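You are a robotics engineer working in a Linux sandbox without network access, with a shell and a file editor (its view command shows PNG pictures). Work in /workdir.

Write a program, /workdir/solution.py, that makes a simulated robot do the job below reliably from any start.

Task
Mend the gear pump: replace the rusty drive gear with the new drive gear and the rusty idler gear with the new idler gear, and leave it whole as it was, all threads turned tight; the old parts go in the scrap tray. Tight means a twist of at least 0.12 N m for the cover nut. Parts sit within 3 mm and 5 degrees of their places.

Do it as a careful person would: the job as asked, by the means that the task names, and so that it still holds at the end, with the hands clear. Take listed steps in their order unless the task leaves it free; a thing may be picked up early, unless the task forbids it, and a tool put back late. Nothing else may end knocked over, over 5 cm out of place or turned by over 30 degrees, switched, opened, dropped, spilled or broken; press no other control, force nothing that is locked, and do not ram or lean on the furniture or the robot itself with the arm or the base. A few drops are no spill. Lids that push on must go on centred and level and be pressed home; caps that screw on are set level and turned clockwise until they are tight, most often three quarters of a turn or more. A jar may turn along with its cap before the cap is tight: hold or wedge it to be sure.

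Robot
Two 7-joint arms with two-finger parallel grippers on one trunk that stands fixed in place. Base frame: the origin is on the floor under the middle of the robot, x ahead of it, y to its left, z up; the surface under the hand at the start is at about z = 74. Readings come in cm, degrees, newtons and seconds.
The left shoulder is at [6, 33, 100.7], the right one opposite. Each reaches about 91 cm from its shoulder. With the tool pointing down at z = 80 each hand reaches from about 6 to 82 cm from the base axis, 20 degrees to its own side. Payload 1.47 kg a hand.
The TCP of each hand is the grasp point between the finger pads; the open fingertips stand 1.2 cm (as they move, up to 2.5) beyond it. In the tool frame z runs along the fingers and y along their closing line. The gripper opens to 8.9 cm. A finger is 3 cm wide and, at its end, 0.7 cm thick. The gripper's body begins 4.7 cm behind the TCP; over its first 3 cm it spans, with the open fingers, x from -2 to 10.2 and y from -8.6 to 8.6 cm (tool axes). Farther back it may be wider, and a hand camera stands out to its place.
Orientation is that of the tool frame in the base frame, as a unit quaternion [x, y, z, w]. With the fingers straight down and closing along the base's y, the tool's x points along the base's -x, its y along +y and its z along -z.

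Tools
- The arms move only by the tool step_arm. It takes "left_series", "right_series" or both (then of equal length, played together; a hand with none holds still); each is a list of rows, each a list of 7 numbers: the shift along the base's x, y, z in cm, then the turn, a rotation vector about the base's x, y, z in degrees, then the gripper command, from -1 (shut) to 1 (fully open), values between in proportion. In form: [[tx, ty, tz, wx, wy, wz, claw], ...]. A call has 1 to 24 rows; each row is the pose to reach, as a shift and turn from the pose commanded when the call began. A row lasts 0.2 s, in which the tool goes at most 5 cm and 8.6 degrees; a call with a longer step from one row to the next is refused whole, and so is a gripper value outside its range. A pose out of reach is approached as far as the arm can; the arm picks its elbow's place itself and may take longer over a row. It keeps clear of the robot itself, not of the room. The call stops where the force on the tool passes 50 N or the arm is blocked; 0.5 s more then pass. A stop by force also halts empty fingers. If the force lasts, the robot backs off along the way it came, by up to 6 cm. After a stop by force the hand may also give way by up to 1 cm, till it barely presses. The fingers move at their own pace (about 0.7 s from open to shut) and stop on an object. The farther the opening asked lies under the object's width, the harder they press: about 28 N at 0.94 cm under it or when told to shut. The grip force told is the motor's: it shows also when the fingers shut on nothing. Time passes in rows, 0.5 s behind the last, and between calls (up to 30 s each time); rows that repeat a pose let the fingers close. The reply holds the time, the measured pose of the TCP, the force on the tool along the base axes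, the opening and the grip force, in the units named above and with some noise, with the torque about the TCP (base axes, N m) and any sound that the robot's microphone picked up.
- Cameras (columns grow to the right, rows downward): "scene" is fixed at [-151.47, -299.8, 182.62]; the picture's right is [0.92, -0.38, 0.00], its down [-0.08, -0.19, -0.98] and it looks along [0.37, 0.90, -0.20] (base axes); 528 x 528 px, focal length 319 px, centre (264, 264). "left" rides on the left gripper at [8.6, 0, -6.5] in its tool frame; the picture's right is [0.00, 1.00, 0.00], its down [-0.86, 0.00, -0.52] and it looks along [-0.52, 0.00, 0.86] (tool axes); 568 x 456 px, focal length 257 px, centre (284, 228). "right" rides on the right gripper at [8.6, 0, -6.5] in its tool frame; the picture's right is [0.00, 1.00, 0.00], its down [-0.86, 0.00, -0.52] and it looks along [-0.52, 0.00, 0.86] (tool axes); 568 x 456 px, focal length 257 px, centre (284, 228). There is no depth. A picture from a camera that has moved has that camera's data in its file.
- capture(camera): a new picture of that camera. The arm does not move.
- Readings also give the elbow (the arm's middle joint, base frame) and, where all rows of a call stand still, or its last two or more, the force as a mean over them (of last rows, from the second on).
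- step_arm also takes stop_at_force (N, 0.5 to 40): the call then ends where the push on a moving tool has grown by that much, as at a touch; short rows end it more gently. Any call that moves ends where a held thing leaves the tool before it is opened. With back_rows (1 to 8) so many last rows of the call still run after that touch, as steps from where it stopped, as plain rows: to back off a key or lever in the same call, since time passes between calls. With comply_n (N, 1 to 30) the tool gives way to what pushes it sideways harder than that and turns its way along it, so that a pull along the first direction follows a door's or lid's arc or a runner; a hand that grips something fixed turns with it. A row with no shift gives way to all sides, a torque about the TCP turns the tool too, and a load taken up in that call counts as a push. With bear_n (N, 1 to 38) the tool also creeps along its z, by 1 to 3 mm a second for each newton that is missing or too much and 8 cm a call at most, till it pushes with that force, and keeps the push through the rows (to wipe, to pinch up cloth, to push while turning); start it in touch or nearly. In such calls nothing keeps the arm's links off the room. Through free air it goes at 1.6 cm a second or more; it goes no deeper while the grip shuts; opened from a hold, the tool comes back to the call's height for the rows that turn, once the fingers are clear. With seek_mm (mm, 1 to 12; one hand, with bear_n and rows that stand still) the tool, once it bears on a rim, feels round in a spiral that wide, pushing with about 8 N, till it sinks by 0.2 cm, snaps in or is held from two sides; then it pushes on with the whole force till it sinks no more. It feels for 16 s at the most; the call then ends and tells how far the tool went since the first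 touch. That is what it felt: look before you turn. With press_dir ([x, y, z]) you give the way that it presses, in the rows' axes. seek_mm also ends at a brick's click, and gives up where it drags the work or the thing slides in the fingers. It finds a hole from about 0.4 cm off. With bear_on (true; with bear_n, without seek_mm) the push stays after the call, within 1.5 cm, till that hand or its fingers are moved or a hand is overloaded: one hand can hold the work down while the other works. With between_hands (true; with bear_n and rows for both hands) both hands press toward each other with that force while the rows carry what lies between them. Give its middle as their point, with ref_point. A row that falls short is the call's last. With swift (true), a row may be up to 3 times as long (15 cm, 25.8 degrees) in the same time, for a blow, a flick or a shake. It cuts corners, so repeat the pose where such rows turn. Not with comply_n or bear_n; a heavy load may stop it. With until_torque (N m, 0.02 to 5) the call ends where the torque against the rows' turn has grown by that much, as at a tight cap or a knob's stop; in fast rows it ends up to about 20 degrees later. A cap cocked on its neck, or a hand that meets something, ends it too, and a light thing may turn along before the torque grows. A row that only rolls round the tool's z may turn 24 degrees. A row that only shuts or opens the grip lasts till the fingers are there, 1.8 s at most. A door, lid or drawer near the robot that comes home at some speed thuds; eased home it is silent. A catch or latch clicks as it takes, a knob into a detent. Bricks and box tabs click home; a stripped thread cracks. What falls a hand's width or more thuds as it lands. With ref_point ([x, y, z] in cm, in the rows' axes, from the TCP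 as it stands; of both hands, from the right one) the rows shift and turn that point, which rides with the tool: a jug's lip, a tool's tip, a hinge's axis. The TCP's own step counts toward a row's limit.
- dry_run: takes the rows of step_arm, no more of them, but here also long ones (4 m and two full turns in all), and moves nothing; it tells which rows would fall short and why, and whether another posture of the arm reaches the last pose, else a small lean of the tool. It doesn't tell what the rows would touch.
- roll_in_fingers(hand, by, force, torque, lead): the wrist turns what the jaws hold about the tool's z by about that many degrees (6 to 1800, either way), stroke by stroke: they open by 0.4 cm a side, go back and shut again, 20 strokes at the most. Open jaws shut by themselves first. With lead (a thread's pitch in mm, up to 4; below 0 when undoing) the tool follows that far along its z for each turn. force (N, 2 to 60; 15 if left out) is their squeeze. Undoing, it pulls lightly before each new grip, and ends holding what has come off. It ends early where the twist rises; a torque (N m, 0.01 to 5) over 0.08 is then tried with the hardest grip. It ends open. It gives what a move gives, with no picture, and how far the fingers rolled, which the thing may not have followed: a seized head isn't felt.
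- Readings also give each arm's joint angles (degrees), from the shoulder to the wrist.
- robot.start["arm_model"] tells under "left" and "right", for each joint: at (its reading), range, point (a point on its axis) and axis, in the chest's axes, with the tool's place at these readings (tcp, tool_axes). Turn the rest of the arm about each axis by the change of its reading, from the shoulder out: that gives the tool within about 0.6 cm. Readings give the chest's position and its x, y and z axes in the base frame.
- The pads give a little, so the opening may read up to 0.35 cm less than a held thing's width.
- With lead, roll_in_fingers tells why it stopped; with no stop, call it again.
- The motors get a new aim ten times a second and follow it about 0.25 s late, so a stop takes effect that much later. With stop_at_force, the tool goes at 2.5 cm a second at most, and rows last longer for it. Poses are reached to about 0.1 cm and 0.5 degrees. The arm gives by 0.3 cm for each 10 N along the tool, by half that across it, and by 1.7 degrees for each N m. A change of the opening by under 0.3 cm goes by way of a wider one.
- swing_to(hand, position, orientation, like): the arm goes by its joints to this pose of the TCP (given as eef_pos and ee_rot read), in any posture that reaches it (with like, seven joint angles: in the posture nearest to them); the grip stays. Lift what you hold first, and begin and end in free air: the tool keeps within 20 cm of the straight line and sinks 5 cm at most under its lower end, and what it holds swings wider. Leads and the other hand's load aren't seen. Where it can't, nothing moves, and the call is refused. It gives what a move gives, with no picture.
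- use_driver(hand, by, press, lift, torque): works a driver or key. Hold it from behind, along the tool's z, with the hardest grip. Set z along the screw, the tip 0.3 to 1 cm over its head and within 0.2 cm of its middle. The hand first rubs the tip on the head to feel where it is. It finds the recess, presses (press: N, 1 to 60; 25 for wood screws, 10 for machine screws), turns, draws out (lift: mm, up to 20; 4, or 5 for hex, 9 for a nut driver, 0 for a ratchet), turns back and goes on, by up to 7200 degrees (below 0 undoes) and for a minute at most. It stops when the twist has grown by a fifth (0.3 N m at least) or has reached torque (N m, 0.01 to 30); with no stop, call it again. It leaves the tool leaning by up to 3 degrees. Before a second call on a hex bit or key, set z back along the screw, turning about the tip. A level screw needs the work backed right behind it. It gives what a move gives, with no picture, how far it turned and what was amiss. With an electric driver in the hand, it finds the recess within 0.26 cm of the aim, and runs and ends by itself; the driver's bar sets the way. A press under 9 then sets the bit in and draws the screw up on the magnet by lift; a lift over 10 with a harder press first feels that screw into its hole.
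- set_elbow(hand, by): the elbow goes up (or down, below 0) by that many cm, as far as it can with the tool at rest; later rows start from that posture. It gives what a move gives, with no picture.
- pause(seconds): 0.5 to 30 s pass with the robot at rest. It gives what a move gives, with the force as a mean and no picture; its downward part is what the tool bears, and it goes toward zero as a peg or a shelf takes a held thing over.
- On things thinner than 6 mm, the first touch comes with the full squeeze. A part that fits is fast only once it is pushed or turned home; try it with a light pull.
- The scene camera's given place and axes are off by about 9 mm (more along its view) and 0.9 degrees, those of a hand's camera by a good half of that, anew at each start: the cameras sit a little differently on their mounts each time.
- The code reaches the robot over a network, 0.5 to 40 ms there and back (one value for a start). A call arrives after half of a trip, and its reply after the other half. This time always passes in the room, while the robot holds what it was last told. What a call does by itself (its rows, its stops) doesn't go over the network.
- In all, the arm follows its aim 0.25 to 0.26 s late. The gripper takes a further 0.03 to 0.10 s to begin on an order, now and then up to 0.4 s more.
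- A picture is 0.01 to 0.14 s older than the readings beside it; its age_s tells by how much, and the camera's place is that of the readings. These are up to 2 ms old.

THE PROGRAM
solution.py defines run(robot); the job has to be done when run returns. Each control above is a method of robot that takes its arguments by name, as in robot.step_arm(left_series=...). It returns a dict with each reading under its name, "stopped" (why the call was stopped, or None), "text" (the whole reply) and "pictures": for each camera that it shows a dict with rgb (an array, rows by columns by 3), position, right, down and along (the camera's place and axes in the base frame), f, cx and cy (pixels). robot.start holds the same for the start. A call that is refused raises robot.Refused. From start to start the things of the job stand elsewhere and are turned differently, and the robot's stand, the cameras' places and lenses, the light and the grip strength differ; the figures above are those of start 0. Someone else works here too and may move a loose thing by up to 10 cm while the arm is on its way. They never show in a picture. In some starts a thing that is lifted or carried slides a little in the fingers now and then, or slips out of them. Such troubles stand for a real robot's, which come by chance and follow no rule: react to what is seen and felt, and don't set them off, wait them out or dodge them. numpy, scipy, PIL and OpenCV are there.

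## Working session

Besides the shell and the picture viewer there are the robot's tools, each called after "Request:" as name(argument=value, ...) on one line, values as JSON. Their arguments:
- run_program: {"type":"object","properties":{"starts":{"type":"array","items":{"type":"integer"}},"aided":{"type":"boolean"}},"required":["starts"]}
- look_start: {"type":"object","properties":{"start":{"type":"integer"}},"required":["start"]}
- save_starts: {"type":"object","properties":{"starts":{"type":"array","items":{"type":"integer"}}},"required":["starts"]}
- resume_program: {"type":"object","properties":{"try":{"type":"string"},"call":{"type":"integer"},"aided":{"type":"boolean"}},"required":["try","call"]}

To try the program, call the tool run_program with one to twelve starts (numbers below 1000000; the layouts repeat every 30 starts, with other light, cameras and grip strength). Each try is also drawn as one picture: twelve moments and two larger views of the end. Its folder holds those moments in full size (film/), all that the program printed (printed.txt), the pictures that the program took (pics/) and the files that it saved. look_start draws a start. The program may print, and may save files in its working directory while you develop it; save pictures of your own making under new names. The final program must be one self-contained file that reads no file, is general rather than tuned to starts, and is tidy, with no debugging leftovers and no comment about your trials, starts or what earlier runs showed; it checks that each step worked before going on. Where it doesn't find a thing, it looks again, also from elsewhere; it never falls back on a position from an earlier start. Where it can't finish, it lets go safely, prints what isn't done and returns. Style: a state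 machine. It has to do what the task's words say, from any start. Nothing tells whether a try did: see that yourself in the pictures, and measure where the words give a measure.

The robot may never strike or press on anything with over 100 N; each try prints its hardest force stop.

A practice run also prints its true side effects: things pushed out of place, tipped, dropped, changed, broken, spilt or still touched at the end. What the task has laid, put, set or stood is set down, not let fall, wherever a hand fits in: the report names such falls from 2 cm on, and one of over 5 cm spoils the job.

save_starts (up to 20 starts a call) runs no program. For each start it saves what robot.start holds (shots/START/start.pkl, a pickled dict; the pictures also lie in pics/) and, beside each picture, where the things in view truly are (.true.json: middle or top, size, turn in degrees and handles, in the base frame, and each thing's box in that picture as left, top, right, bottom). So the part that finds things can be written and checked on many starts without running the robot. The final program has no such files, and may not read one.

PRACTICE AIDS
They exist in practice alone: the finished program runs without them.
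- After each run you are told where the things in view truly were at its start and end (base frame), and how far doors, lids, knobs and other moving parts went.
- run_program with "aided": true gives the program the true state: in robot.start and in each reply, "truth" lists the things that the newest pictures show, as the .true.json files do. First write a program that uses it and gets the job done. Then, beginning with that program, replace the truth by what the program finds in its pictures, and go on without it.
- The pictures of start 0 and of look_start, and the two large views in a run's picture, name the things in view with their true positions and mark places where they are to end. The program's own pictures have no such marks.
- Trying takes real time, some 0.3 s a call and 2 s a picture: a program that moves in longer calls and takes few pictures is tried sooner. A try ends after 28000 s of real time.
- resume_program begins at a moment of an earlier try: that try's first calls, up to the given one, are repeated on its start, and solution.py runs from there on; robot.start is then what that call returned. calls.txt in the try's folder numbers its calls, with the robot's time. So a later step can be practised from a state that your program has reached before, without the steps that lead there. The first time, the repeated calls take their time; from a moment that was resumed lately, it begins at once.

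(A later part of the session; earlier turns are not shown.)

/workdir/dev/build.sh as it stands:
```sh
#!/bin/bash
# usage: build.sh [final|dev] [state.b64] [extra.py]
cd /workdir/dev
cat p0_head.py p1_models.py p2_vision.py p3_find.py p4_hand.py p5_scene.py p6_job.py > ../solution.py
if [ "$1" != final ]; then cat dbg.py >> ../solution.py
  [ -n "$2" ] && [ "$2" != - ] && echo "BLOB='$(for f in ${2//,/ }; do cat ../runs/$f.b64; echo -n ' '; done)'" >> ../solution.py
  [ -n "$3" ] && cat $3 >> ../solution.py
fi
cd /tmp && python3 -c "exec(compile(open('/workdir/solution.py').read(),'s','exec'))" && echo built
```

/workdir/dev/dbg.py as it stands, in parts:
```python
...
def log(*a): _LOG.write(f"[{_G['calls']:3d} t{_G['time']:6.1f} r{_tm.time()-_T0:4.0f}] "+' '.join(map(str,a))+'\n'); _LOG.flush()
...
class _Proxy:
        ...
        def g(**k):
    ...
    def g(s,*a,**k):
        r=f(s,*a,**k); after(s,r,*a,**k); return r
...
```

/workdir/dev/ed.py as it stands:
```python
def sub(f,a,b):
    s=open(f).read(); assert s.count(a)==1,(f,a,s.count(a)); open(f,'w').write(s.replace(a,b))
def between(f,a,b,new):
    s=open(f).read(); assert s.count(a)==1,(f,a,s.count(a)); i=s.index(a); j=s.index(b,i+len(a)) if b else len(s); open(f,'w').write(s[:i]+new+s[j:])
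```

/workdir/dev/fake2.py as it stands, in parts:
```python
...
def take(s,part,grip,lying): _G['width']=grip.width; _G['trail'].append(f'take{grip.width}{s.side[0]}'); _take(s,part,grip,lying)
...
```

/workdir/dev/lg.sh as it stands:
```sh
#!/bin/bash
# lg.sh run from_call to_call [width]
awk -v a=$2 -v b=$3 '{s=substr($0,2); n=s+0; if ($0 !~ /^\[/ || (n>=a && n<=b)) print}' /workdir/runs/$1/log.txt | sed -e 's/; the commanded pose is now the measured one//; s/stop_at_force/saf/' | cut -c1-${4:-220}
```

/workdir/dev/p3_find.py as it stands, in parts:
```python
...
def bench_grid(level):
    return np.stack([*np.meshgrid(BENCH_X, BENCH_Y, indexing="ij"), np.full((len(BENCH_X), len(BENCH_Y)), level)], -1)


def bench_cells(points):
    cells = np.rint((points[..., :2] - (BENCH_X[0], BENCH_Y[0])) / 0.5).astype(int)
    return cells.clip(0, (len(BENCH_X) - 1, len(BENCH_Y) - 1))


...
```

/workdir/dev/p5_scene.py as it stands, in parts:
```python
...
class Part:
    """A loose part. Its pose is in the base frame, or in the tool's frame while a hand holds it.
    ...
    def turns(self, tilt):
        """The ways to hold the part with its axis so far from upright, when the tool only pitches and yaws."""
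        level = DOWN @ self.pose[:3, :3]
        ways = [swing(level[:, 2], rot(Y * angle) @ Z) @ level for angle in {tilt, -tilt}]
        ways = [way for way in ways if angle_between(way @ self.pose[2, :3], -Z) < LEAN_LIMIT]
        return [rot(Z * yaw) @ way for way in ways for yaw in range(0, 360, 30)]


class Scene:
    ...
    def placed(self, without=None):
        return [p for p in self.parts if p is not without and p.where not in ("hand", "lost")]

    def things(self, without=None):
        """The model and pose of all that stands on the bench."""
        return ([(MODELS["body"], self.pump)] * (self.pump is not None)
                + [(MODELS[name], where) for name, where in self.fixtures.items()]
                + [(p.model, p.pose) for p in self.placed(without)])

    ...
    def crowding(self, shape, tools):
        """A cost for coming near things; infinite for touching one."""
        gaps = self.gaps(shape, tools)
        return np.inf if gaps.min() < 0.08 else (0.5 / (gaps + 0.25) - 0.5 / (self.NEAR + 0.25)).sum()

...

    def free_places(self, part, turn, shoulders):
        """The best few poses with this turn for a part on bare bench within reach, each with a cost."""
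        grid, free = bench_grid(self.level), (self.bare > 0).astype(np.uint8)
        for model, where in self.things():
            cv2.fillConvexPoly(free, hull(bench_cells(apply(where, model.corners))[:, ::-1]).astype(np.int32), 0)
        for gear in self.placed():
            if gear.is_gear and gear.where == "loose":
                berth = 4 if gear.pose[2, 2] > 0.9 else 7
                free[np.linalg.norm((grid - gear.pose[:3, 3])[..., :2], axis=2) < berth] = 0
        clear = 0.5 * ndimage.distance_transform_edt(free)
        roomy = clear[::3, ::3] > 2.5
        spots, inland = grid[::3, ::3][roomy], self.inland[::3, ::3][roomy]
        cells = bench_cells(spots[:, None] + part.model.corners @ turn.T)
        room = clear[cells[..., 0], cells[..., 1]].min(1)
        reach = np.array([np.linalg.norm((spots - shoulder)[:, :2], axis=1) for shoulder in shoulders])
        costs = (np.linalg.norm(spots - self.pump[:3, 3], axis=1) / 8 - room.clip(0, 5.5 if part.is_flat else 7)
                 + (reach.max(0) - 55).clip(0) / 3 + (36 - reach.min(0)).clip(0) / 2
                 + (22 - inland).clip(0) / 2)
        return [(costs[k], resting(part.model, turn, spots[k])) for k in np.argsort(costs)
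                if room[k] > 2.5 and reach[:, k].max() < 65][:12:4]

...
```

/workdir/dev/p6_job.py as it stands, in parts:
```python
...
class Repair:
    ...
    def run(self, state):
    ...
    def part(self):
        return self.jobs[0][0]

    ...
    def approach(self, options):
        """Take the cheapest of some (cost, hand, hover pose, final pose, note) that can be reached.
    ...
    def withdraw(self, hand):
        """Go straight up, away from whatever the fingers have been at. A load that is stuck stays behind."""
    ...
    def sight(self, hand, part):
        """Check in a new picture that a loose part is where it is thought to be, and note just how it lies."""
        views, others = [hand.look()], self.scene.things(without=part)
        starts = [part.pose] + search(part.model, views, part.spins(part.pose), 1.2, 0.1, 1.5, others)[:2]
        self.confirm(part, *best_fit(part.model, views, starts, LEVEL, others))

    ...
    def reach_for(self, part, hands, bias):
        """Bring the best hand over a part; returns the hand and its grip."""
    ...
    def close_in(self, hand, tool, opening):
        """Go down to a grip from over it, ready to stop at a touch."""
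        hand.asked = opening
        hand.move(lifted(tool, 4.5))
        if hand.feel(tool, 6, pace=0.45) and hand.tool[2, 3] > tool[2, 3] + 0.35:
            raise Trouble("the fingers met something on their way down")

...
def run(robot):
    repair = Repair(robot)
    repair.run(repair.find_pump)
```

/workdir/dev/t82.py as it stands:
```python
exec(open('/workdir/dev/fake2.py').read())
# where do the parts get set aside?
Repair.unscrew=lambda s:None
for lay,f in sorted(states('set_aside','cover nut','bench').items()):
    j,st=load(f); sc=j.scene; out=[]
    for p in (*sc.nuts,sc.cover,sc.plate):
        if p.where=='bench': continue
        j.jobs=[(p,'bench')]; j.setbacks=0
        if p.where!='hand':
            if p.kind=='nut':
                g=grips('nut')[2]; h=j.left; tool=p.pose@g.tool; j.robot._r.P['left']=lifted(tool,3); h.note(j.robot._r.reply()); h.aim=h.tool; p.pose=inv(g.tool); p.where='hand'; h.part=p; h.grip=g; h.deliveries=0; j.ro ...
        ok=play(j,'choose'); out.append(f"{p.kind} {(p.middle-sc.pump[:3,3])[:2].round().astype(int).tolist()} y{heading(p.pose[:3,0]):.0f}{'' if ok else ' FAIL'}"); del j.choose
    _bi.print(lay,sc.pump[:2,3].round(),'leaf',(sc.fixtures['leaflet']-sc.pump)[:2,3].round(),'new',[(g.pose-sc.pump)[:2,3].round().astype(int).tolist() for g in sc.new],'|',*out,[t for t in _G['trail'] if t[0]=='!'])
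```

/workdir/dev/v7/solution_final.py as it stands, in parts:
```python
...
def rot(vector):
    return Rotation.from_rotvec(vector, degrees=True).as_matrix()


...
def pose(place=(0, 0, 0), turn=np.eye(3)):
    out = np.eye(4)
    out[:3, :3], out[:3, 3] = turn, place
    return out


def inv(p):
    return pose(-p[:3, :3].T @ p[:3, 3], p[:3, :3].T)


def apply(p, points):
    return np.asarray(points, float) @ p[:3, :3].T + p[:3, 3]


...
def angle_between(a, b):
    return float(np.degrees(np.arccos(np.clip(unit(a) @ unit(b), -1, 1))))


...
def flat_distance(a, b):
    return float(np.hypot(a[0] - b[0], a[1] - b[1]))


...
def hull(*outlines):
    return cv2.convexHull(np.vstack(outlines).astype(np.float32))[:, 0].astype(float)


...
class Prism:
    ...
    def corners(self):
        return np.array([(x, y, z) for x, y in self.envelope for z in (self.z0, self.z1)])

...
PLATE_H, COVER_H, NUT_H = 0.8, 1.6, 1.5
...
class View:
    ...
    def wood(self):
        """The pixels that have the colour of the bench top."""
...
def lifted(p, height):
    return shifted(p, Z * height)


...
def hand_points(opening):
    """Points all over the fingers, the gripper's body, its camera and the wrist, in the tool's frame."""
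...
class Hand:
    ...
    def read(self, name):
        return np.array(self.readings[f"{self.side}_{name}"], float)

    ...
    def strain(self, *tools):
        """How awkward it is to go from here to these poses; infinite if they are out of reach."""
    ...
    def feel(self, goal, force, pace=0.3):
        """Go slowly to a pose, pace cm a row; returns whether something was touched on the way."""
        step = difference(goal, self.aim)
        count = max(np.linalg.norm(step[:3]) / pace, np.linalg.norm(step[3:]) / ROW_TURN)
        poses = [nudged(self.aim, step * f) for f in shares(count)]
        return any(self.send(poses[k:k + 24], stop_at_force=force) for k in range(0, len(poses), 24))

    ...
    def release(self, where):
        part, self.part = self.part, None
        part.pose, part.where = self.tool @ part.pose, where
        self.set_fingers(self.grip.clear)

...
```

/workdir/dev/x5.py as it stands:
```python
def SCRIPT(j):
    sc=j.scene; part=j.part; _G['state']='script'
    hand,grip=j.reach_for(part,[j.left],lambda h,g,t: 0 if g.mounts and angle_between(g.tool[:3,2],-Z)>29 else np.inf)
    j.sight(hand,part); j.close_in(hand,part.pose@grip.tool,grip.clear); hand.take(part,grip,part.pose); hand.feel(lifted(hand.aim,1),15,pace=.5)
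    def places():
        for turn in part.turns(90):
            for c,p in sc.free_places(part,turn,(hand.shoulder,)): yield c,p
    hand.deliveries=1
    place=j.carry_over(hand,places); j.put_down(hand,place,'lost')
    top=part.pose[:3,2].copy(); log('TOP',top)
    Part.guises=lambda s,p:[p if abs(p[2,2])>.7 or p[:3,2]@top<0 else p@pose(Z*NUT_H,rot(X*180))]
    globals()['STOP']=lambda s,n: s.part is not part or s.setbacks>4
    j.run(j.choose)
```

```bash
cd /workdir/dev; python3 - <<'E'
exec(open('ed.py').read())
between('p5_scene.py','    def free_places(self','        roomy = clear[::3','''    def open_bench(self, things):
        """For each cell of the bench grid, how far it is from these things and from all that isn't bare wood."""
        free = (self.bare > 0).astype(np.uint8)
        for model, where in things:
            cv2.fillConvexPoly(free, hull(bench_cells(apply(where, model.corners))[:, ::-1]).astype(np.int32), 0)
        return 0.5 * ndimage.distance_transform_edt(free)

    def free_places(self, part, turn, shoulders):
        """The best few poses with this turn for a part on bare bench, within reach and off the edge, with costs."""
        grid, tall = bench_grid(self.level), [thing for thing in self.things() if np.ptp(thing[0].corners[:, 2]) > 3]
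        clear = np.minimum(self.open_bench(tall), 1.5 * self.open_bench(self.things()))
        for gear in self.placed():
            if gear.is_gear and gear.where == "loose":
                berth = 4 if gear.pose[2, 2] > 0.9 else 7
                clear = np.minimum(clear, np.linalg.norm((grid - gear.pose[:3, 3])[..., :2], axis=2) - berth)
''')
sub('p5_scene.py',"room.clip(0, 5.5 if part.is_flat else 7)","room.clip(0, 6 if part.is_flat else 7.5)")
E
sed -n '/def open_bench/,/def tray_places/p' p5_scene.py; ./build.sh dev; python3 t82.py | cut -d'|' -f2 ; ./build.sh dev 028_start108/s0313_pick_up x5.py
```

```text
    def open_bench(self, things):
        """For each cell of the bench grid, how far it is from these things and from all that isn't bare wood."""
        free = (self.bare > 0).astype(np.uint8)
        for model, where in things:
            cv2.fillConvexPoly(free, hull(bench_cells(apply(where, model.corners))[:, ::-1]).astype(np.int32), 0)
        return 0.5 * ndimage.distance_transform_edt(free)

    def free_places(self, part, turn, shoulders):
        """The best few poses with this turn for a part on bare bench, within reach and off the edge, with costs."""
        grid, tall = bench_grid(self.level), [thing for thing in self.things() if np.ptp(thing[0].corners[:, 2]) > 3]
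        clear = np.minimum(self.open_bench(tall), 1.5 * self.open_bench(self.things()))
        for gear in self.placed():
            if gear.is_gear and gear.where == "loose":
                berth = 4 if gear.pose[2, 2] > 0.9 else 7
                clear = np.minimum(clear, np.linalg.norm((grid - gear.pose[:3, 3])[..., :2], axis=2) - berth)
        roomy = clear[::3, ::3] > 2.5
        spots, inland = grid[::3, ::3][roomy], self.inland[::3, ::3][roomy]
        cells = bench_cells(spots[:, None] + part.model.corners @ turn.T)
        room = clear[cells[..., 0], cells[..., 1]].min(1)
        reach = np.array([np.linalg.norm((spots - shoulder)[:, :2], axis=1) for shoulder in shoulders])
        costs = (np.linalg.norm(spots - self.pump[:3, 3], axis=1) / 8 - room.clip(0, 6 if part.is_flat else 7.5)
                 + (reach.max(0) - 55).clip(0) / 3 + (36 - reach.min(0)).clip(0) / 2
                 + (22 - inland).clip(0) / 2)
        return [(costs[k], resting(part.model, turn, spots[k])) for k in np.argsort(costs)
                if room[k] > 2.5 and reach[:, k].max() < 65][:12:4]

    def tray_places(self, gear, turn):
built
 nut [1, 18] y180 nut [8, 17] y90 cover [5, 26] y60 plate [10, 35] y60 []
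 nut [-1, 18] y180 nut [-2, 25] y120 cover [-4, 34] y60 plate [-10, 21] y30 []
 nut [13, 11] y180 nut [-1, 17] y60 cover [8, 20] y60 plate [14, -1] y-0 []
 nut [1, 18] y180 nut [10, 16] y90 cover [5, 25] y60 plate [10, 34] y60 []
 nut [-1, 26] y-150 nut [8, 26] y150 cover [1, 35] y60 plate [14, 4] y0 []
 nut [11, 21] y180 nut [5, 26] y150 cover [-2, 30] y120 plate [13, 32] y30 []
 nut [-3, 24] y180 nut [5, 27] y120 cover [-3, 33] y90 plate [6, 41] y60 []
 nut [0, 17] y180 nut [0, 25] y120 cover [-2, 34] y60 plate [-9, 17] y-30 []
 nut [4, 17] y180 nut [-1, 23] y120 cover [10, 23] y30 plate [-2, 32] y120 []
 nut [-3, 24] y-150 nut [5, 26] y120 cover [0, 33] y90 plate [-10, 20] y-0 []
 nut [0, 18] y180 nut [5, 24] y120 cover [-3, 29] y120 plate [0, 41] y60 []
 nut [0, 18] y-120 nut [4, 24] y120 cover [-3, 28] y120 plate [13, 33] y60 []
 nut [0, 18] y180 nut [9, 16] y90 cover [5, 25] y60 plate [14, 6] y0 []
 nut [0, 17] y180 nut [4, 23] y120 cover [-3, 28] y120 plate [0, 40] y60 []
 nut [0, 18] y-120 nut [9, 16] y90 cover [4, 25] y60 plate [7, 36] y60 []
 nut [-3, 21] y180 nut [0, 29] y120 cover [-2, 38] y60 plate [-8, 15] y90 []
 nut [0, 18] y180 nut [0, 25] y120 cover [0, 34] y60 plate [-9, 18] y-30 []
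 nut [0, 18] y180 nut [4, 24] y120 cover [-3, 29] y120 plate [1, 41] y60 []
 nut [0, 18] y180 nut [5, 24] y120 cover [-3, 28] y120 plate [-4, 39] y90 []
 nut [1, 17] y180 nut [10, 16] y90 cover [4, 25] y60 plate [8, 34] y60 []
 nut [1, 17] y-120 nut [8, 17] y90 cover [1, 26] y60 plate [10, 32] y30 []
 nut [1, 17] y180 nut [1, 25] y120 cover [1, 34] y60 plate [-8, 17] y-30 []
 nut [1, 18] y180 nut [8, 16] y90 cover [5, 25] y60 plate [10, 34] y60 []
 nut [1, 18] y180 nut [8, 17] y90 cover [5, 26] y60 plate [10, 35] y60 []
 nut [0, 17] y180 nut [4, 23] y120 cover [-3, 28] y120 plate [0, 40] y60 []
 nut [-1, 17] y-150 nut [7, 20] y90 cover [-1, 26] y90 plate [14, 24] y30 []
 nut [0, 17] y180 nut [9, 16] y90 cover [5, 25] y60 plate [9, 34] y60 []
built
```

Request:
resume_program(try="028_start108", call=313, aided=true)

```text
start 108: the program crashed; ended at 563 s after 8 calls; force stops 0; side effects: gp nut0 is still touched; picture: runs/029_start108/film.png
truly, at the start (base frame, cm): new drive gear middle [52.3, -18.9, 78.7], turned 111.0 degrees; new idler gear middle [67.1, -16.1, 76.1], turned 92.0 degrees; wear plate middle [51.0, 8.5, 80.9], turned -90.0 degrees; pump cover middle [51.0, 8.5, 82.4], turned -90.0 degrees; cover nut middle [51.0, 14.3, 83.7], turned -90.0 degrees; cover nut middle [51.0, 2.7, 83.7], turned -90.0 degrees; rusty drive gear middle [51.0, 10.3, 80.3], turned -90.0 degrees; scrap top [40.0, -17.5, 74.4], turned -90.0 degrees; scrap tray middle [40.0, -17.5, 75.7], turned -90.0 degrees; leaflet middle [72.5, 14.9, 87.3], turned -94.0 degrees
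truly, at the end (base frame, cm): wear plate middle [51.0, 8.5, 80.9], turned -90.0 degrees; pump cover middle [51.1, 8.5, 82.4], turned -90.0 degrees; cover nut middle [51.5, 25.9, 75.8], turned 34.0 degrees; cover nut middle [47.1, 35.1, 74.7], turned 120.0 degrees; rusty drive gear middle [41.1, -15.2, 76.5], turned -138.0 degrees; rusty idler gear middle [40.7, -20.2, 76.4], turned -10.0 degrees; scrap top [40.0, -17.5, 74.4], turned -90.0 degrees; leaflet middle [72.5, 14.9, 87.3], turned -94.0 degrees; scrap tray middle [40.0, -17.5, 75.7], turned -90.0 degrees
Traceback (most recent call last):
  File "solution.py", line 2142, in run
    if globals().get('SCRIPT'): return SCRIPT(j)
                                       ~~~~~~^^^
  File "solution.py", line 2153, in SCRIPT
    place=j.carry_over(hand,places); j.put_down(hand,place,'lost')
  File "solution.py", line 2066, in g
    r=f(s,*a,**k); after(s,r,*a,**k); return r
  File "solution.py", line 1772, in carry_over
    _, place = self.approach(options)
               ~~~~~~~~~~~~~^^^^^^^^^
  File "solution.py", line 1378, in approach
    raise NoWay("no hand has a clear way there")
<run_path>.NoWay: no hand has a clear way there
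```

```bash
cd /workdir/dev; cat > x5.py <<'E'
def SCRIPT(j):
    sc=j.scene; part=j.part; _G['state']='script'
    hand,grip=j.reach_for(part,[j.left],lambda h,g,t: 0 if g.mounts and angle_between(g.tool[:3,2],-Z)>29 else np.inf)
    j.sight(hand,part); j.close_in(hand,part.pose@grip.tool,grip.clear); hand.take(part,grip,part.pose); hand.feel(lifted(hand.aim,1),15,pace=.5)
    opts=[]
    for turn in part.turns(90):
        for c,p in sc.free_places(part,turn,(hand.shoulder,)):
            tool=p@inv(part.pose); up=max(0,sc.level+0.15-apply(tool,hand_points(grip.clear))[:,2].min()); tool=lifted(tool,up)
            hover=lifted(tool,8); opts.append((c+3*up+hand.strain(tool,hover)+sc.crowding(hand_points(grip.clear),[tool,hover]),hand,hover,tool,(tool,up)))
    _,(tool,up)=j.approach(opts); log('UP',up)
    hand.feel(tool,4,pace=.4); hand.release('lost'); j.withdraw(hand)
    top=part.pose[:3,2].copy(); log('TOP',top)
    Part.guises=lambda s,p:[p if abs(p[2,2])>.7 or p[:3,2]@top<0 else p@pose(Z*NUT_H,rot(X*180))]
    globals()['STOP']=lambda s,n: s.part is not part or s.setbacks>4
    j.run(j.choose)
E
./build.sh dev 028_start108/s0313_pick_up x5.py
```

```text
built
```

Request:
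resume_program(try="028_start108", call=313, aided=true)

```text
start 108: the program crashed; ended at 569 s after 11 calls; force stops 0; side effects: none; picture: runs/030_start108/film.png
truly, at the start (base frame, cm): new drive gear middle [52.3, -18.9, 78.7], turned 111.0 degrees; new idler gear middle [67.1, -16.1, 76.1], turned 92.0 degrees; wear plate middle [51.0, 8.5, 80.9], turned -90.0 degrees; pump cover middle [51.0, 8.5, 82.4], turned -90.0 degrees; cover nut middle [51.0, 14.3, 83.7], turned -90.0 degrees; cover nut middle [51.0, 2.7, 83.7], turned -90.0 degrees; rusty drive gear middle [51.0, 10.3, 80.3], turned -90.0 degrees; scrap top [40.0, -17.5, 74.4], turned -90.0 degrees; scrap tray middle [40.0, -17.5, 75.7], turned -90.0 degrees; leaflet middle [72.5, 14.9, 87.3], turned -94.0 degrees
truly, at the end (base frame, cm): wear plate middle [51.0, 8.5, 80.9], turned -90.0 degrees; pump cover middle [51.1, 8.5, 82.4], turned -90.0 degrees; cover nut middle [69.0, 38.2, 74.8], turned 168.0 degrees; cover nut middle [47.1, 35.1, 74.7], turned 120.0 degrees; rusty drive gear middle [41.1, -15.2, 76.5], turned -138.0 degrees; rusty idler gear middle [40.7, -20.2, 76.4], turned -10.0 degrees; scrap top [40.0, -17.5, 74.4], turned -90.0 degrees; leaflet middle [72.5, 14.9, 87.3], turned -94.0 degrees; scrap tray middle [40.0, -17.5, 75.7], turned -90.0 degrees
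Traceback (most recent call last):
  File "solution.py", line 2142, in run
    if globals().get('SCRIPT'): return SCRIPT(j)
                                       ~~~~~~^^^
  File "solution.py", line 2154, in SCRIPT
    _,(tool,up)=j.approach(opts); log('UP',up)
                ~~~~~~~~~~^^^^^^
  File "solution.py", line 1376, in approach
    if self.go(hand, hover, then=[final]):
       ~~~~~~~^^^^^^^^^^^^^^^^^^^^^^^^^^^
  File "solution.py", line 1358, in go
    hand.move(*stations)
    ~~~~~~~~~^^^^^^^^^^^
  File "solution.py", line 989, in move
    stopped = self.send(batch)
  File "solution.py", line 977, in send
    self.check_load(way)
    ~~~~~~~~~~~~~~~^^^^^
  File "solution.py", line 879, in check_load
    raise Trouble(f"the {part.name} slipped out of the fingers")
<run_path>.Trouble: the cover nut slipped out of the fingers
```

```bash
cd /workdir/dev; cat > x5.py <<'E'
def SCRIPT(j):
    sc=j.scene; part=j.part; _G['state']='script'; jobs=j.jobs
    def lay():
        hand,grip=j.reach_for(part,[j.left],lambda h,g,t: 0 if g.mounts and angle_between(g.tool[:3,2],-Z)>29 else np.inf)
        j.sight(hand,part)
        t=min([t for t in _G['truth'] if t['name']=='cover nut'],key=lambda t:flat_distance(t['centre'],part.middle)); log('TILT',t)
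        if t['tilt']>170: return True
        j.close_in(hand,part.pose@grip.tool,grip.clear); hand.take(part,grip,part.pose); hand.feel(lifted(hand.aim,1),15,pace=.5)
        opts=[]
        for turn in part.turns(90):
            for c,p in sc.free_places(part,turn,(hand.shoulder,)):
                tool=p@inv(part.pose); up=max(0,sc.level+0.15-apply(tool,hand_points(grip.clear))[:,2].min()); tool=lifted(tool,up)
                hover=lifted(tool,8); opts.append((c+3*up+hand.strain(tool,hover)+sc.crowding(hand_points(grip.clear),[tool,hover]),hand,hover,tool,(tool,up)))
        _,(tool,up)=j.approach(opts); log('UP',up)
        hand.feel(tool,4,pace=.4); hand.release('lost'); j.withdraw(hand)
    for k in range(4):
        try:
            if lay(): break
        except Trouble as e: log('TROUBLE',e)
        top=part.pose[:3,2].copy(); log('TOP',top)
        Part.guises=lambda s,p:[p if abs(p[2,2])>.7 or p[:3,2]@top<0 else p@pose(Z*NUT_H,rot(X*180))]
        globals()['STOP']=lambda s,n: n=='finish' or s.setbacks>4
        j.jobs=[(part,'bench')]; j.setbacks=0; j.run(j.recover); j.jobs=jobs
    globals()['STOP']=lambda s,n: s.part is not part or s.setbacks>2
    j.setbacks=0; j.run(j.choose)
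E
./build.sh dev 028_start108/s0313_pick_up x5.py
```

```text
built
```

Request:
resume_program(try="028_start108", call=313, aided=true)

```text
start 108: the program ran to its end; ended at 924 s after 279 calls; force stops 0; side effects: none; picture: runs/031_start108/film.png
truly, at the start (base frame, cm): new drive gear middle [52.3, -18.9, 78.7], turned 111.0 degrees; new idler gear middle [67.1, -16.1, 76.1], turned 92.0 degrees; wear plate middle [51.0, 8.5, 80.9], turned -90.0 degrees; pump cover middle [51.0, 8.5, 82.4], turned -90.0 degrees; cover nut middle [51.0, 14.3, 83.7], turned -90.0 degrees; cover nut middle [51.0, 2.7, 83.7], turned -90.0 degrees; rusty drive gear middle [51.0, 10.3, 80.3], turned -90.0 degrees; scrap top [40.0, -17.5, 74.4], turned -90.0 degrees; scrap tray middle [40.0, -17.5, 75.7], turned -90.0 degrees; leaflet middle [72.5, 14.9, 87.3], turned -94.0 degrees
truly, at the end (base frame, cm): new drive gear middle [51.0, 10.3, 80.3], turned 120.0 degrees; wear plate middle [51.0, 8.5, 80.9], turned -90.0 degrees; pump cover middle [51.1, 8.5, 82.4], turned -90.0 degrees; cover nut middle [51.0, 14.3, 83.7], turned 71.0 degrees; cover nut middle [47.1, 35.1, 74.7], turned 120.0 degrees; rusty drive gear middle [41.1, -15.2, 76.5], turned -138.0 degrees; rusty idler gear middle [40.7, -20.2, 76.4], turned -10.0 degrees; scrap top [40.0, -17.5, 74.4], turned -90.0 degrees; leaflet middle [72.5, 14.9, 87.3], turned -94.0 degrees; scrap tray middle [40.0, -17.5, 75.7], turned -90.0 degrees
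t611.4 In set_aside: the cover nut slipped out of the fingers
```

```bash
cd /workdir/dev; grep -E "STATE|TILT|TOP|UP|TROUBLE|PRINT|REFIT|FIND_|GRIP|PLACE|EXAMINE" ../runs/031_start108/log.txt | cut -c1-250; ./lg.sh 031_start108 560 600 200 | tail -40
```

```text
[315 t 556.8 r   3]   GRIP left width 1.7 mounts True lean in part 30 twist,lean -52.0 30.0 gaps 0.34
[317 t 557.8 r   5]   REFIT cover nut  score 0.61 change [ 0.03 -0.03 -0.  ] [-0.  -0.   1.7] mid [51.51 25.97 74.86] y-178.1 t0.1 TRUE [51.5, 26.0, 74.7] y30.0 t0 | [47.1, 35.1, 74.7] y120.0 t0 0.0s
[317 t 557.8 r   5] TILT {'name': 'cover nut', 'centre': [51.5, 26.0, 74.7], 'size': [1.7, 2.0, 1.5], 'yaw': 30.0, 'tilt': 0, 'foot_top_z': [74.0, 75.5]}
[323 t 568.0 r  20] UP 4.605343025388848
[326 t 575.3 r  28] TOP [0.5  0.87 0.  ]
[326 t 575.3 r  28] STATE recover cover nut rss 153
[327 t 576.2 r  28] STATE hunt cover nut rss 153
[339 t 585.6 r  42]   FIND_NUT [52.92 28.59 74.96] [ 20.7 116.3 116.3] 0.17 TRUE [53.8, 30.8, 74.8] y153.0 t90 | [47.1, 35.1, 74.7] y120.0 t0 1.3s
[339 t 585.6 r  42]   EXAMINE [51.54 25.89 74.11] 4.0 False [('cover nut', 'lost')]
[351 t 596.4 r  55]   FIND_NUT [53.47 30.11 74.95] [ 25.7 113.1 113.1] 0.57 TRUE [53.8, 30.8, 74.8] y153.0 t90 | [47.1, 35.1, 74.7] y120.0 t0 0.8s
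[351 t 596.4 r  55]   EXAMINE [53.5  31.   74.11] 2.5 True [('cover nut', 'loose')]
[351 t 596.4 r  55] STATE pick_up cover nut rss 242
[353 t 601.1 r  59]   GRIP left width 1.85 mounts False lean in part 75 twist,lean -111.0 15.0 gaps 0.18
[355 t 602.1 r  61]   REFIT cover nut  score 0.63 change [ 0.01 -0.04  0.  ] [ 0.  -0.  -0.6] mid [53.8  30.76 74.95] y153.8 t90.0 TRUE [53.8, 30.8, 74.8] y153.0 t90 | [47.1, 35.1, 74.7] y120.0 t0 0.0s
[359 t 608.1 r  66] STATE set_aside cover nut rss 242
[362 t 611.4 r  69] PRINT In set_aside: the cover nut slipped out of the fingers
[362 t 611.4 r  69] STATE recover cover nut rss 242
[363 t 612.7 r  70] STATE hunt cover nut rss 242
[375 t 621.7 r  82]   FIND_NUT [56.78 29.14 74.95] [   3.8 -125.5 -125.5] 0.52 TRUE [56.7, 29.9, 74.8] y4.0 t90 | [47.1, 35.1, 74.7] y120.0 t0 1.2s
[375 t 621.7 r  82]   EXAMINE [54.19 31.56 74.11] 4.0 True [('cover nut', 'loose')]
[375 t 621.7 r  82] STATE pick_up cover nut rss 252
[377 t 626.8 r  85]   GRIP left width 1.85 mounts False lean in part 75 twist,lean -81.0 15.0 gaps 0.18
[379 t 627.8 r  87]   REFIT cover nut  score 0.58 change [ 0.02 -0.08  0.  ] [ 0.  -0.   1.2] mid [56.77 29.82 74.95] y-175.3 t90.0 TRUE [56.7, 29.9, 74.8] y4.0 t90 | [47.1, 35.1, 74.7] y120.0 t0 0.1s
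[383 t 633.8 r  92] STATE set_aside cover nut rss 252
[387 t 638.2 r  98]   REFIT cover nut held score 0.62 change [-0.03 -0.02 -0.01] [ 0.  -1.6  0. ] mid [51.59 25.76 88.7 ] y180.0 t27.5 TRUE [51.6, 25.8, 88.6] y-26.0 t26 | [47.1, 35.1, 74.7] y120.0 t0 0.0s
[387 t 638.2 r  98]   PLACE [51.5  26.   74.48] tilt 26 twist,lean -82.0 49.0 cam 0.8
[391 t 647.9 r 108] STATE hunt cover nut rss 252
[403 t 657.4 r 120]   FIND_NUT [51.6 25.9 74.1] [ 0.  -0.   2.3] 0.64 TRUE [51.6, 25.9, 74.7] y-29.0 t0 | [47.1, 35.1, 74.7] y120.0 t0 1.2s
[403 t 657.4 r 120]   EXAMINE [51.61 26.05 74.11] 4.0 True [('cover nut', 'bench')]
[403 t 657.4 r 120] STATE finish  rss 256
[405 t 661.2 r 122]   GRIP left width 1.7 mounts True lean in part 30 twist,lean 132.0 30.0 gaps 0.34
[407 t 662.3 r 124]   REFIT cover nut  score 0.59 change [-0.03  0.01 -0.  ] [ 0.  -0.   0.2] mid [51.56 25.91 74.85] y2.5 t0.0 TRUE [51.6, 25.9, 74.7] y-29.0 t0 | [47.1, 35.1, 74.7] y120.0 t0 0.0s
[407 t 662.3 r 124] TILT {'name': 'cover nut', 'centre': [51.6, 25.9, 74.7], 'size': [1.7, 2.0, 1.5], 'yaw': -29.0, 'tilt': 0, 'foot_top_z': [74.0, 75.5]}
[413 t 672.5 r 136] UP 4.5708413375029835
[416 t 679.1 r 144] TOP [0.   1.   0.01]
[416 t 679.1 r 144] STATE recover cover nut rss 256
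[417 t 680.0 r 145] STATE hunt cover nut rss 256
[429 t 689.5 r 158]   FIND_NUT [53.64 28.26 74.96] [75.1 59.3 59.3] 0.13 TRUE [54.7, 30.5, 74.7] y-62.0 t0 | [47.1, 35.1, 74.7] y120.0 t0 1.2s
[429 t 689.5 r 158]   EXAMINE [54.57 24.6  74.11] 4.0 False [('cover nut', 'lost')]
[441 t 700.0 r 170]   FIND_NUT [54.7 30.5 74.1] [ 0.  -0.  26.6] 0.61 TRUE [54.7, 30.5, 74.7] y-62.0 t0 | [47.1, 35.1, 74.7] y120.0 t0 0.9s
[441 t 700.0 r 170]   EXAMINE [54.5  30.5  74.11] 2.5 True [('cover nut', 'bench')]
[441 t 700.0 r 170] STATE finish  rss 262
[443 t 703.7 r 172]   GRIP left width 1.7 mounts True lean in part 30 twist,lean 91.0 30.0 gaps 0.34
[445 t 704.7 r 174]   REFIT cover nut  score 0.61 change [ 0.02  0.01 -0.  ] [ 0. -0.  3.] mid [54.71 30.51 74.85] y29.7 t0.0 TRUE [54.7, 30.5, 74.7] y-62.0 t0 | [47.1, 35.1, 74.7] y120.0 t0 0.1s
[445 t 704.7 r 174] TILT {'name': 'cover nut', 'centre': [54.7, 30.5, 74.7], 'size': [1.7, 2.0, 1.5], 'yaw': -62.0, 'tilt': 0, 'foot_top_z': [74.0, 75.5]}
[451 t 714.6 r 186] UP 4.604720718228563
[454 t 721.8 r 193] TOP [0. 1. 0.]
[454 t 721.8 r 193] STATE recover cover nut rss 262
[455 t 722.7 r 195] STATE hunt cover nut rss 262
[467 t 732.1 r 206]   FIND_NUT [57.79 25.44 74.96] [68.2 70.9 70.9] 0.13 TRUE [54.8, 32.1, 74.7] y-61.0 t0 | [47.1, 35.1, 74.7] y120.0 t0 1.3s
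[467 t 732.1 r 206]   EXAMINE [54.68 24.54 74.11] 4.0 False [('cover nut', 'lost')]
[479 t 742.7 r 218]   FIND_NUT [54.81 32.03 74.1 ] [ 0.  -0.  29.8] 0.62 TRUE [54.8, 32.1, 74.7] y-61.0 t0 | [47.1, 35.1, 74.7] y120.0 t0 0.9s
[479 t 742.7 r 218]   EXAMINE [54.5  32.   74.11] 2.5 True [('cover nut', 'bench')]
[479 t 742.7 r 218] STATE finish  rss 273
[481 t 746.5 r 221]   GRIP left width 1.7 mounts True lean in part 30 twist,lean 92.0 30.0 gaps 0.33
[483 t 747.5 r 223]   REFIT cover nut  score 0.59 change [ 0.01  0.05 -0.  ] [ 0.  -0.   0.9] mid [54.82 32.08 74.85] y30.7 t0.0 TRUE [54.8, 32.1, 74.7] y-61.0 t0 | [47.1, 35.1, 74.7] y120.0 t0 0.0s
[483 t 747.5 r 223] TILT {'name': 'cover nut', 'centre': [54.8, 32.1, 74.7], 'size': [1.7, 2.0, 1.5], 'yaw': -61.0, 'tilt': 0, 'foot_top_z': [74.0, 75.5]}
[489 t 757.4 r 236] UP 4.5902737022334605
[492 t 764.0 r 244] TOP [0.   1.   0.01]
[492 t 764.0 r 244] STATE recover cover nut rss 273
[493 t 765.0 r 244] STATE hunt cover nut rss 273
[505 t 775.1 r 256]   FIND_NUT [57.76 25.85 74.96] [69.3 69.3 69.3] 0.13 TRUE [56.7, 33.0, 74.8] y-155.0 t90 | [47.1, 35.1, 74.7] y120.0 t0 1.2s
[505 t 775.1 r 256]   EXAMINE [54.48 24.6  74.11] 4.0 False [('cover nut', 'lost')]
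[517 t 785.6 r 267]   FIND_NUT [56.43 33.65 74.96] [88.6 18.5 18.5] 0.57 TRUE [56.7, 33.0, 74.8] y-155.0 t90 | [47.1, 35.1, 74.7] y120.0 t0 0.9s
[517 t 785.6 r 267]   EXAMINE [56.5  33.   74.11] 2.5 True [('cover nut', 'loose')]
[517 t 785.6 r 267] STATE pick_up cover nut rss 273
[519 t 790.4 r 270]   GRIP left width 1.85 mounts False lean in part 75 twist,lean -65.0 15.0 gaps 0.19
[521 t 791.4 r 272]   REFIT cover nut  score 0.61 change [-0.01 -0.04  0.  ] [0.  0.  1.1] mid [56.74 32.93 74.96] y24.7 t90.0 TRUE [56.7, 33.0, 74.8] y-155.0 t90 | [47.1, 35.1, 74.7] y120.0 t0 0.0s
[525 t 797.5 r 277] STATE set_aside cover nut rss 273
[529 t 802.0 r 286]   REFIT cover nut held score 0.66 change [-0.02 -0.03 -0.01] [-0.  -2.3 -0. ] mid [54.81 25.79 88.43] y30.0 t27.9 TRUE [54.8, 25.8, 88.3] y120.0 t154 | [47.1, 35.1, 74.7] y120.0 t0 0.0s
[529 t 802.0 r 286]   PLACE [54.5  26.   74.48] tilt 26 twist,lean -53.0 49.0 cam 0.8
[533 t 811.9 r 300] STATE hunt cover nut rss 273
[545 t 822.3 r 315]   FIND_NUT [54.59 26.12 74.1 ] [-0.  -0.  29.8] 0.64 TRUE [54.6, 26.2, 74.7] y119.0 t180 | [47.1, 35.1, 74.7] y120.0 t0 1.1s
[545 t 822.3 r 315]   EXAMINE [54.53 26.22 74.11] 4.0 True [('cover nut', 'bench')]
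[545 t 822.3 r 315] STATE finish  rss 273
[545 t 822.3 r 315] STATE pick_up cover nut rss 273
[547 t 826.2 r 318]   GRIP left width 1.7 mounts True lean in part 0 twist,lean -22.0 0.0 gaps 0.39
[549 t 827.2 r 320]   REFIT cover nut  score 0.65 change [-0.03 -0.   -0.  ] [0. 0. 1.] mid [54.56 26.12 74.85] y30.7 t0.0 TRUE [54.6, 26.2, 74.7] y119.0 t180 | [47.1, 35.1, 74.7] y120.0 t0 0.0s
[553 t 832.9 r 327] STATE mount cover nut rss 273
[557 t 836.1 r 335]   REFIT cover nut held score 0.55 change [-0.04 -0.01 -0.03] [-0.  0.  0.] mid [50.82 14.53 88.05] y-0.0 t0.5 TRUE [50.8, 14.5, 87.9] y89.0 t179 | [47.1, 35.1, 74.7] y120.0 t0 0.0s
[557 t 836.1 r 335]   PLACE [51.   14.29 83.01] tilt 0 twist,lean -37.0 0.0 cam 0.0
[562 t 848.5 r 355] STATE tighten cover nut rss 273
[565 t 851.7 r 359]   GRIP left width 1.7 mounts True lean in part 0 twist,lean 143.0 0.0 gaps 0.75
[567 t 852.7 r 361]   REFIT cover nut seated score 0.64 change [-0.   -0.    0.05] [ 0.  -0.  -0.4] mid [51.   14.29 84.76] y-0.4 t0.0 TRUE [51.0, 14.3, 84.6] y90.0 t180 | [47.1, 35.1, 74.7] y120.0 t0 0.3s
[592 t 923.6 r 454]   REFIT cover nut seated score 0.72 change [ 0.01 -0.01 -0.05] [0.  0.  3.1] mid [51.01 14.29 83.8 ] y-17.3 t0.0 TRUE [51.0, 14.3, 83.7] y71.0 t180 | [47.1, 35.1, 74.7] y120.0 t0 0.3s
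[592 t 923.6 r 454] STATE pick_up cover nut rss 273
[560 t 846.4 r 353]    step_ l n2 {'bear_n': 8, 'seek_mm': 4, 'press_dir': [0, 0, -1]} [50.95 14.33 86.66] F [-1.57, -0.88, 7.03] T [-0.04, -0.03, -0.01] op 1.69 27.8 j [-11, 12, 35, 123, -9, 47, -31]
[560 t 846.4 r 353]    TEXT time: 846.4 | left_eef_pos: [50.95, 14.33, 86.66] | left_ee_rot: [0.866, -0.5, 0.009, 0.0] | left_contact_force: [0.9, -0.3, -0.4] | left_mean force: [-1.57, -0.88, 7.03] |
[561 t 847.4 r 354]    step_ l n6 {'saf': 4} [50.95 14.33 86.66] F [0.1, -0.2, -0.1] T [-0.02, 0.0, -0.01] op 1.69 27.9 j [-11, 12, 35, 123, -9, 47, -31] stopped in row 2 (left hand): FORCE; lies on t
[562 t 848.5 r 355]    step_ l n2  [50.95 14.33 86.67] F [0.11, 0.12, 0.02] T [-0.04, 0.01, -0.04] op 3.26 0.1 j [-11, 12, 35, 123, -9, 47, -31] 
[562 t 848.5 r 355] STATE tighten cover nut rss 273
[563 t 849.3 r 356]    step_ l n1  [50.93 14.43 89.96] F [-1.2, 0.6, 0.5] T [-0.04, -0.03, -0.04] op 3.26 0.2 j [-12, 8, 35, 120, -6, 52, -33] 
[565 t 851.7 r 359]    step_ l n9  [50.92 14.3  92.03] F [-0.8, -0.3, 0.0] T [0.01, -0.05, 0.01] op 8.86 0.2 j [3, 6, 20, 118, -3, 56, 144] 
[565 t 851.7 r 359]   GRIP left width 1.7 mounts True lean in part 0 twist,lean 143.0 0.0 gaps 0.75
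[567 t 852.7 r 361]   LOOK 89 left aim-tool [ 0.01 -0.02  0.23 -0.08  0.31  0.1 ]
[567 t 852.7 r 361]   REFIT cover nut seated score 0.64 change [-0.   -0.    0.05] [ 0.  -0.  -0.4] mid [51.   14.29 84.76] y-0.4 t0.0 TRUE [51.0, 14.3, 84.6] y90.0 t180 | [47.1, 35.1, 74.7] y120.0 t0
[568 t 854.2 r 363]    step_ l n1  [51.09 14.41 91.13] F [-0.5, 0.1, -0.8] T [0.01, 0.02, 0.02] op 3.18 0.0 j [3, 7, 20, 118, -3, 55, 144] 
[569 t 856.9 r 365]    step_ l n10 {'saf': 6} [50.95 14.26 86.78] F [1.1, -0.3, 0.2] T [0.04, -0.03, -0.01] op 3.18 0.0 j [4, 11, 19, 122, -5, 48, 146] 
[570 t 858.4 r 367]    step_ l n3  [50.99 14.26 86.81] F [0.49, 0.05, 0.0] T [-0.01, 0.0, 0.02] op 1.66 28.2 j [4, 11, 19, 122, -5, 48, 146] 
[571 t 861.6 r 373]    step_ l n13 {'until_torque': 0.15} [51.03 14.31 86.69] F [-2.0, 0.7, 2.2] T [0.02, 0.07, 0.04] op 1.66 27.2 j [-34, 21, 61, 121, -24, 51, -133] 
[572 t 866.1 r 378]    step_ l n16  [51.02 14.29 86.54] F [-0.2, -0.6, -0.1] T [-0.03, 0.03, 0.03] op 1.66 27.7 j [3, 11, 20, 122, -5, 48, 154] 
[573 t 870.2 r 385]    step_ l n14 {'until_torque': 0.15} [51.   14.33 86.44] F [0.8, 1.6, 0.1] T [-0.01, 0.0, -0.01] op 1.66 28.1 j [-34, 20, 60, 121, -23, 51, -133] 
[574 t 874.7 r 388]    step_ l n16  [51.03 14.27 86.62] F [1.3, 0.6, -0.6] T [0.02, -0.03, 0.02] op 1.66 28.3 j [3, 11, 20, 122, -5, 48, 154] 
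[575 t 878.0 r 393]    step_ l n14 {'until_torque': 0.15} [51.06 14.32 86.52] F [0.3, -0.1, -0.4] T [0.05, 0.01, 0.01] op 1.66 28.1 j [-34, 20, 59, 121, -23, 51, -134] 
[576 t 883.5 r 398]    step_ l n16  [51.02 14.28 86.57] F [-1.4, 0.4, 2.9] T [-0.01, 0.03, 0.03] op 1.66 28.2 j [4, 11, 19, 122, -5, 47, 153] 
[577 t 886.8 r 403]    step_ l n14 {'until_torque': 0.15} [51.03 14.31 86.42] F [-1.1, 3.5, 2.8] T [0.04, 0.03, -0.01] op 1.66 28.2 j [-34, 20, 59, 121, -24, 51, -133] 
[578 t 891.4 r 406]    step_ l n16  [51.01 14.29 86.37] F [0.9, 0.5, 0.1] T [-0.02, -0.01, -0.01] op 1.72 28.7 j [5, 11, 18, 122, -4, 47, 153] 
[579 t 894.9 r 412]    step_ l n14 {'until_torque': 0.15} [51.05 14.31 86.26] F [-0.2, 2.5, 1.5] T [-0.01, 0.04, 0.01] op 1.68 27.7 j [-34, 21, 60, 121, -24, 51, -133] 
[580 t 899.9 r 416]    step_ l n16  [51.02 14.28 86.15] F [2.3, 1.1, -0.7] T [0.05, -0.03, 0.03] op 1.68 28.5 j [4, 11, 19, 122, -5, 47, 154] 
[581 t 903.2 r 423]    step_ l n14 {'until_torque': 0.15} [51.06 14.29 86.04] F [-3.3, 1.2, 0.5] T [-0.03, -0.02, 0.05] op 1.67 28.2 j [-33, 21, 59, 121, -24, 51, -133] 
[582 t 907.7 r 428]    step_ l n16  [51.02 14.28 86.1 ] F [0.6, -0.6, -0.7] T [0.0, 0.02, -0.01] op 1.67 28.7 j [5, 11, 18, 122, -5, 47, 154] 
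[583 t 911.0 r 434]    step_ l n14 {'until_torque': 0.15} [51.01 14.31 85.97] F [-1.1, 3.2, 0.2] T [-0.01, -0.02, -0.03] op 1.67 27.5 j [-33, 21, 58, 121, -24, 50, -133] 
[584 t 915.8 r 438]    step_ l n16  [51.07 14.2  85.96] F [-0.8, -0.2, -0.1] T [-0.04, 0.09, 0.08] op 1.67 27.6 j [6, 12, 17, 122, -4, 46, 153] 
[585 t 918.6 r 443]    step_ l n24 {'until_torque': 0.15} [50.91 14.23 85.94] F [1.0, -1.6, -0.1] T [-0.03, 0.02, -0.2] op 1.73 27.5 j [-1, 12, 24, 122, -6, 47, 74] stopped in row 12 (left hand): the 
[586 t 919.3 r 444]    step_ l n1  [50.92 14.24 85.94] F [0.0, -0.7, 0.0] T [0.03, -0.04, 0.16] op 1.68 27.8 j [-1, 12, 24, 122, -6, 47, 72] 
[587 t 920.0 r 446]    step_ l n1  [50.91 14.25 85.94] F [-0.5, -0.5, 1.0] T [0.09, 0.04, 0.21] op 1.72 27.7 j [-1, 12, 24, 122, -6, 47, 70] 
[588 t 920.8 r 448]    step_ l n1  [50.92 14.25 85.94] F [-0.7, 0.9, 2.8] T [0.01, 0.08, 0.3] op 1.72 28.0 j [-1, 12, 25, 122, -7, 47, 68] 
[589 t 921.9 r 451]    step_ l n2  [50.89 14.21 85.91] F [-0.31, 1.18, 1.34] T [-0.02, 0.02, -0.02] op 3.25 0.0 j [-1, 12, 25, 122, -7, 47, 67] 
[590 t 922.6 r 452]    step_ l n1  [51.09 14.2  90.17] F [-0.1, -0.2, 0.0] T [0.0, 0.03, -0.01] op 3.25 0.0 j [-2, 8, 25, 119, -4, 54, 65] 
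[592 t 923.6 r 454]   LOOK 90 left aim-tool [-0.18  0.05 -0.11  0.03 -0.12 -0.31]
[592 t 923.6 r 454]   REFIT cover nut seated score 0.72 change [ 0.01 -0.01 -0.05] [0.  0.  3.1] mid [51.01 14.29 83.8 ] y-17.3 t0.0 TRUE [51.0, 14.3, 83.7] y71.0 t180 | [47.1, 35.1, 74.7] y120.0 t0 0
[592 t 923.6 r 454] STATE pick_up cover nut rss 273
```

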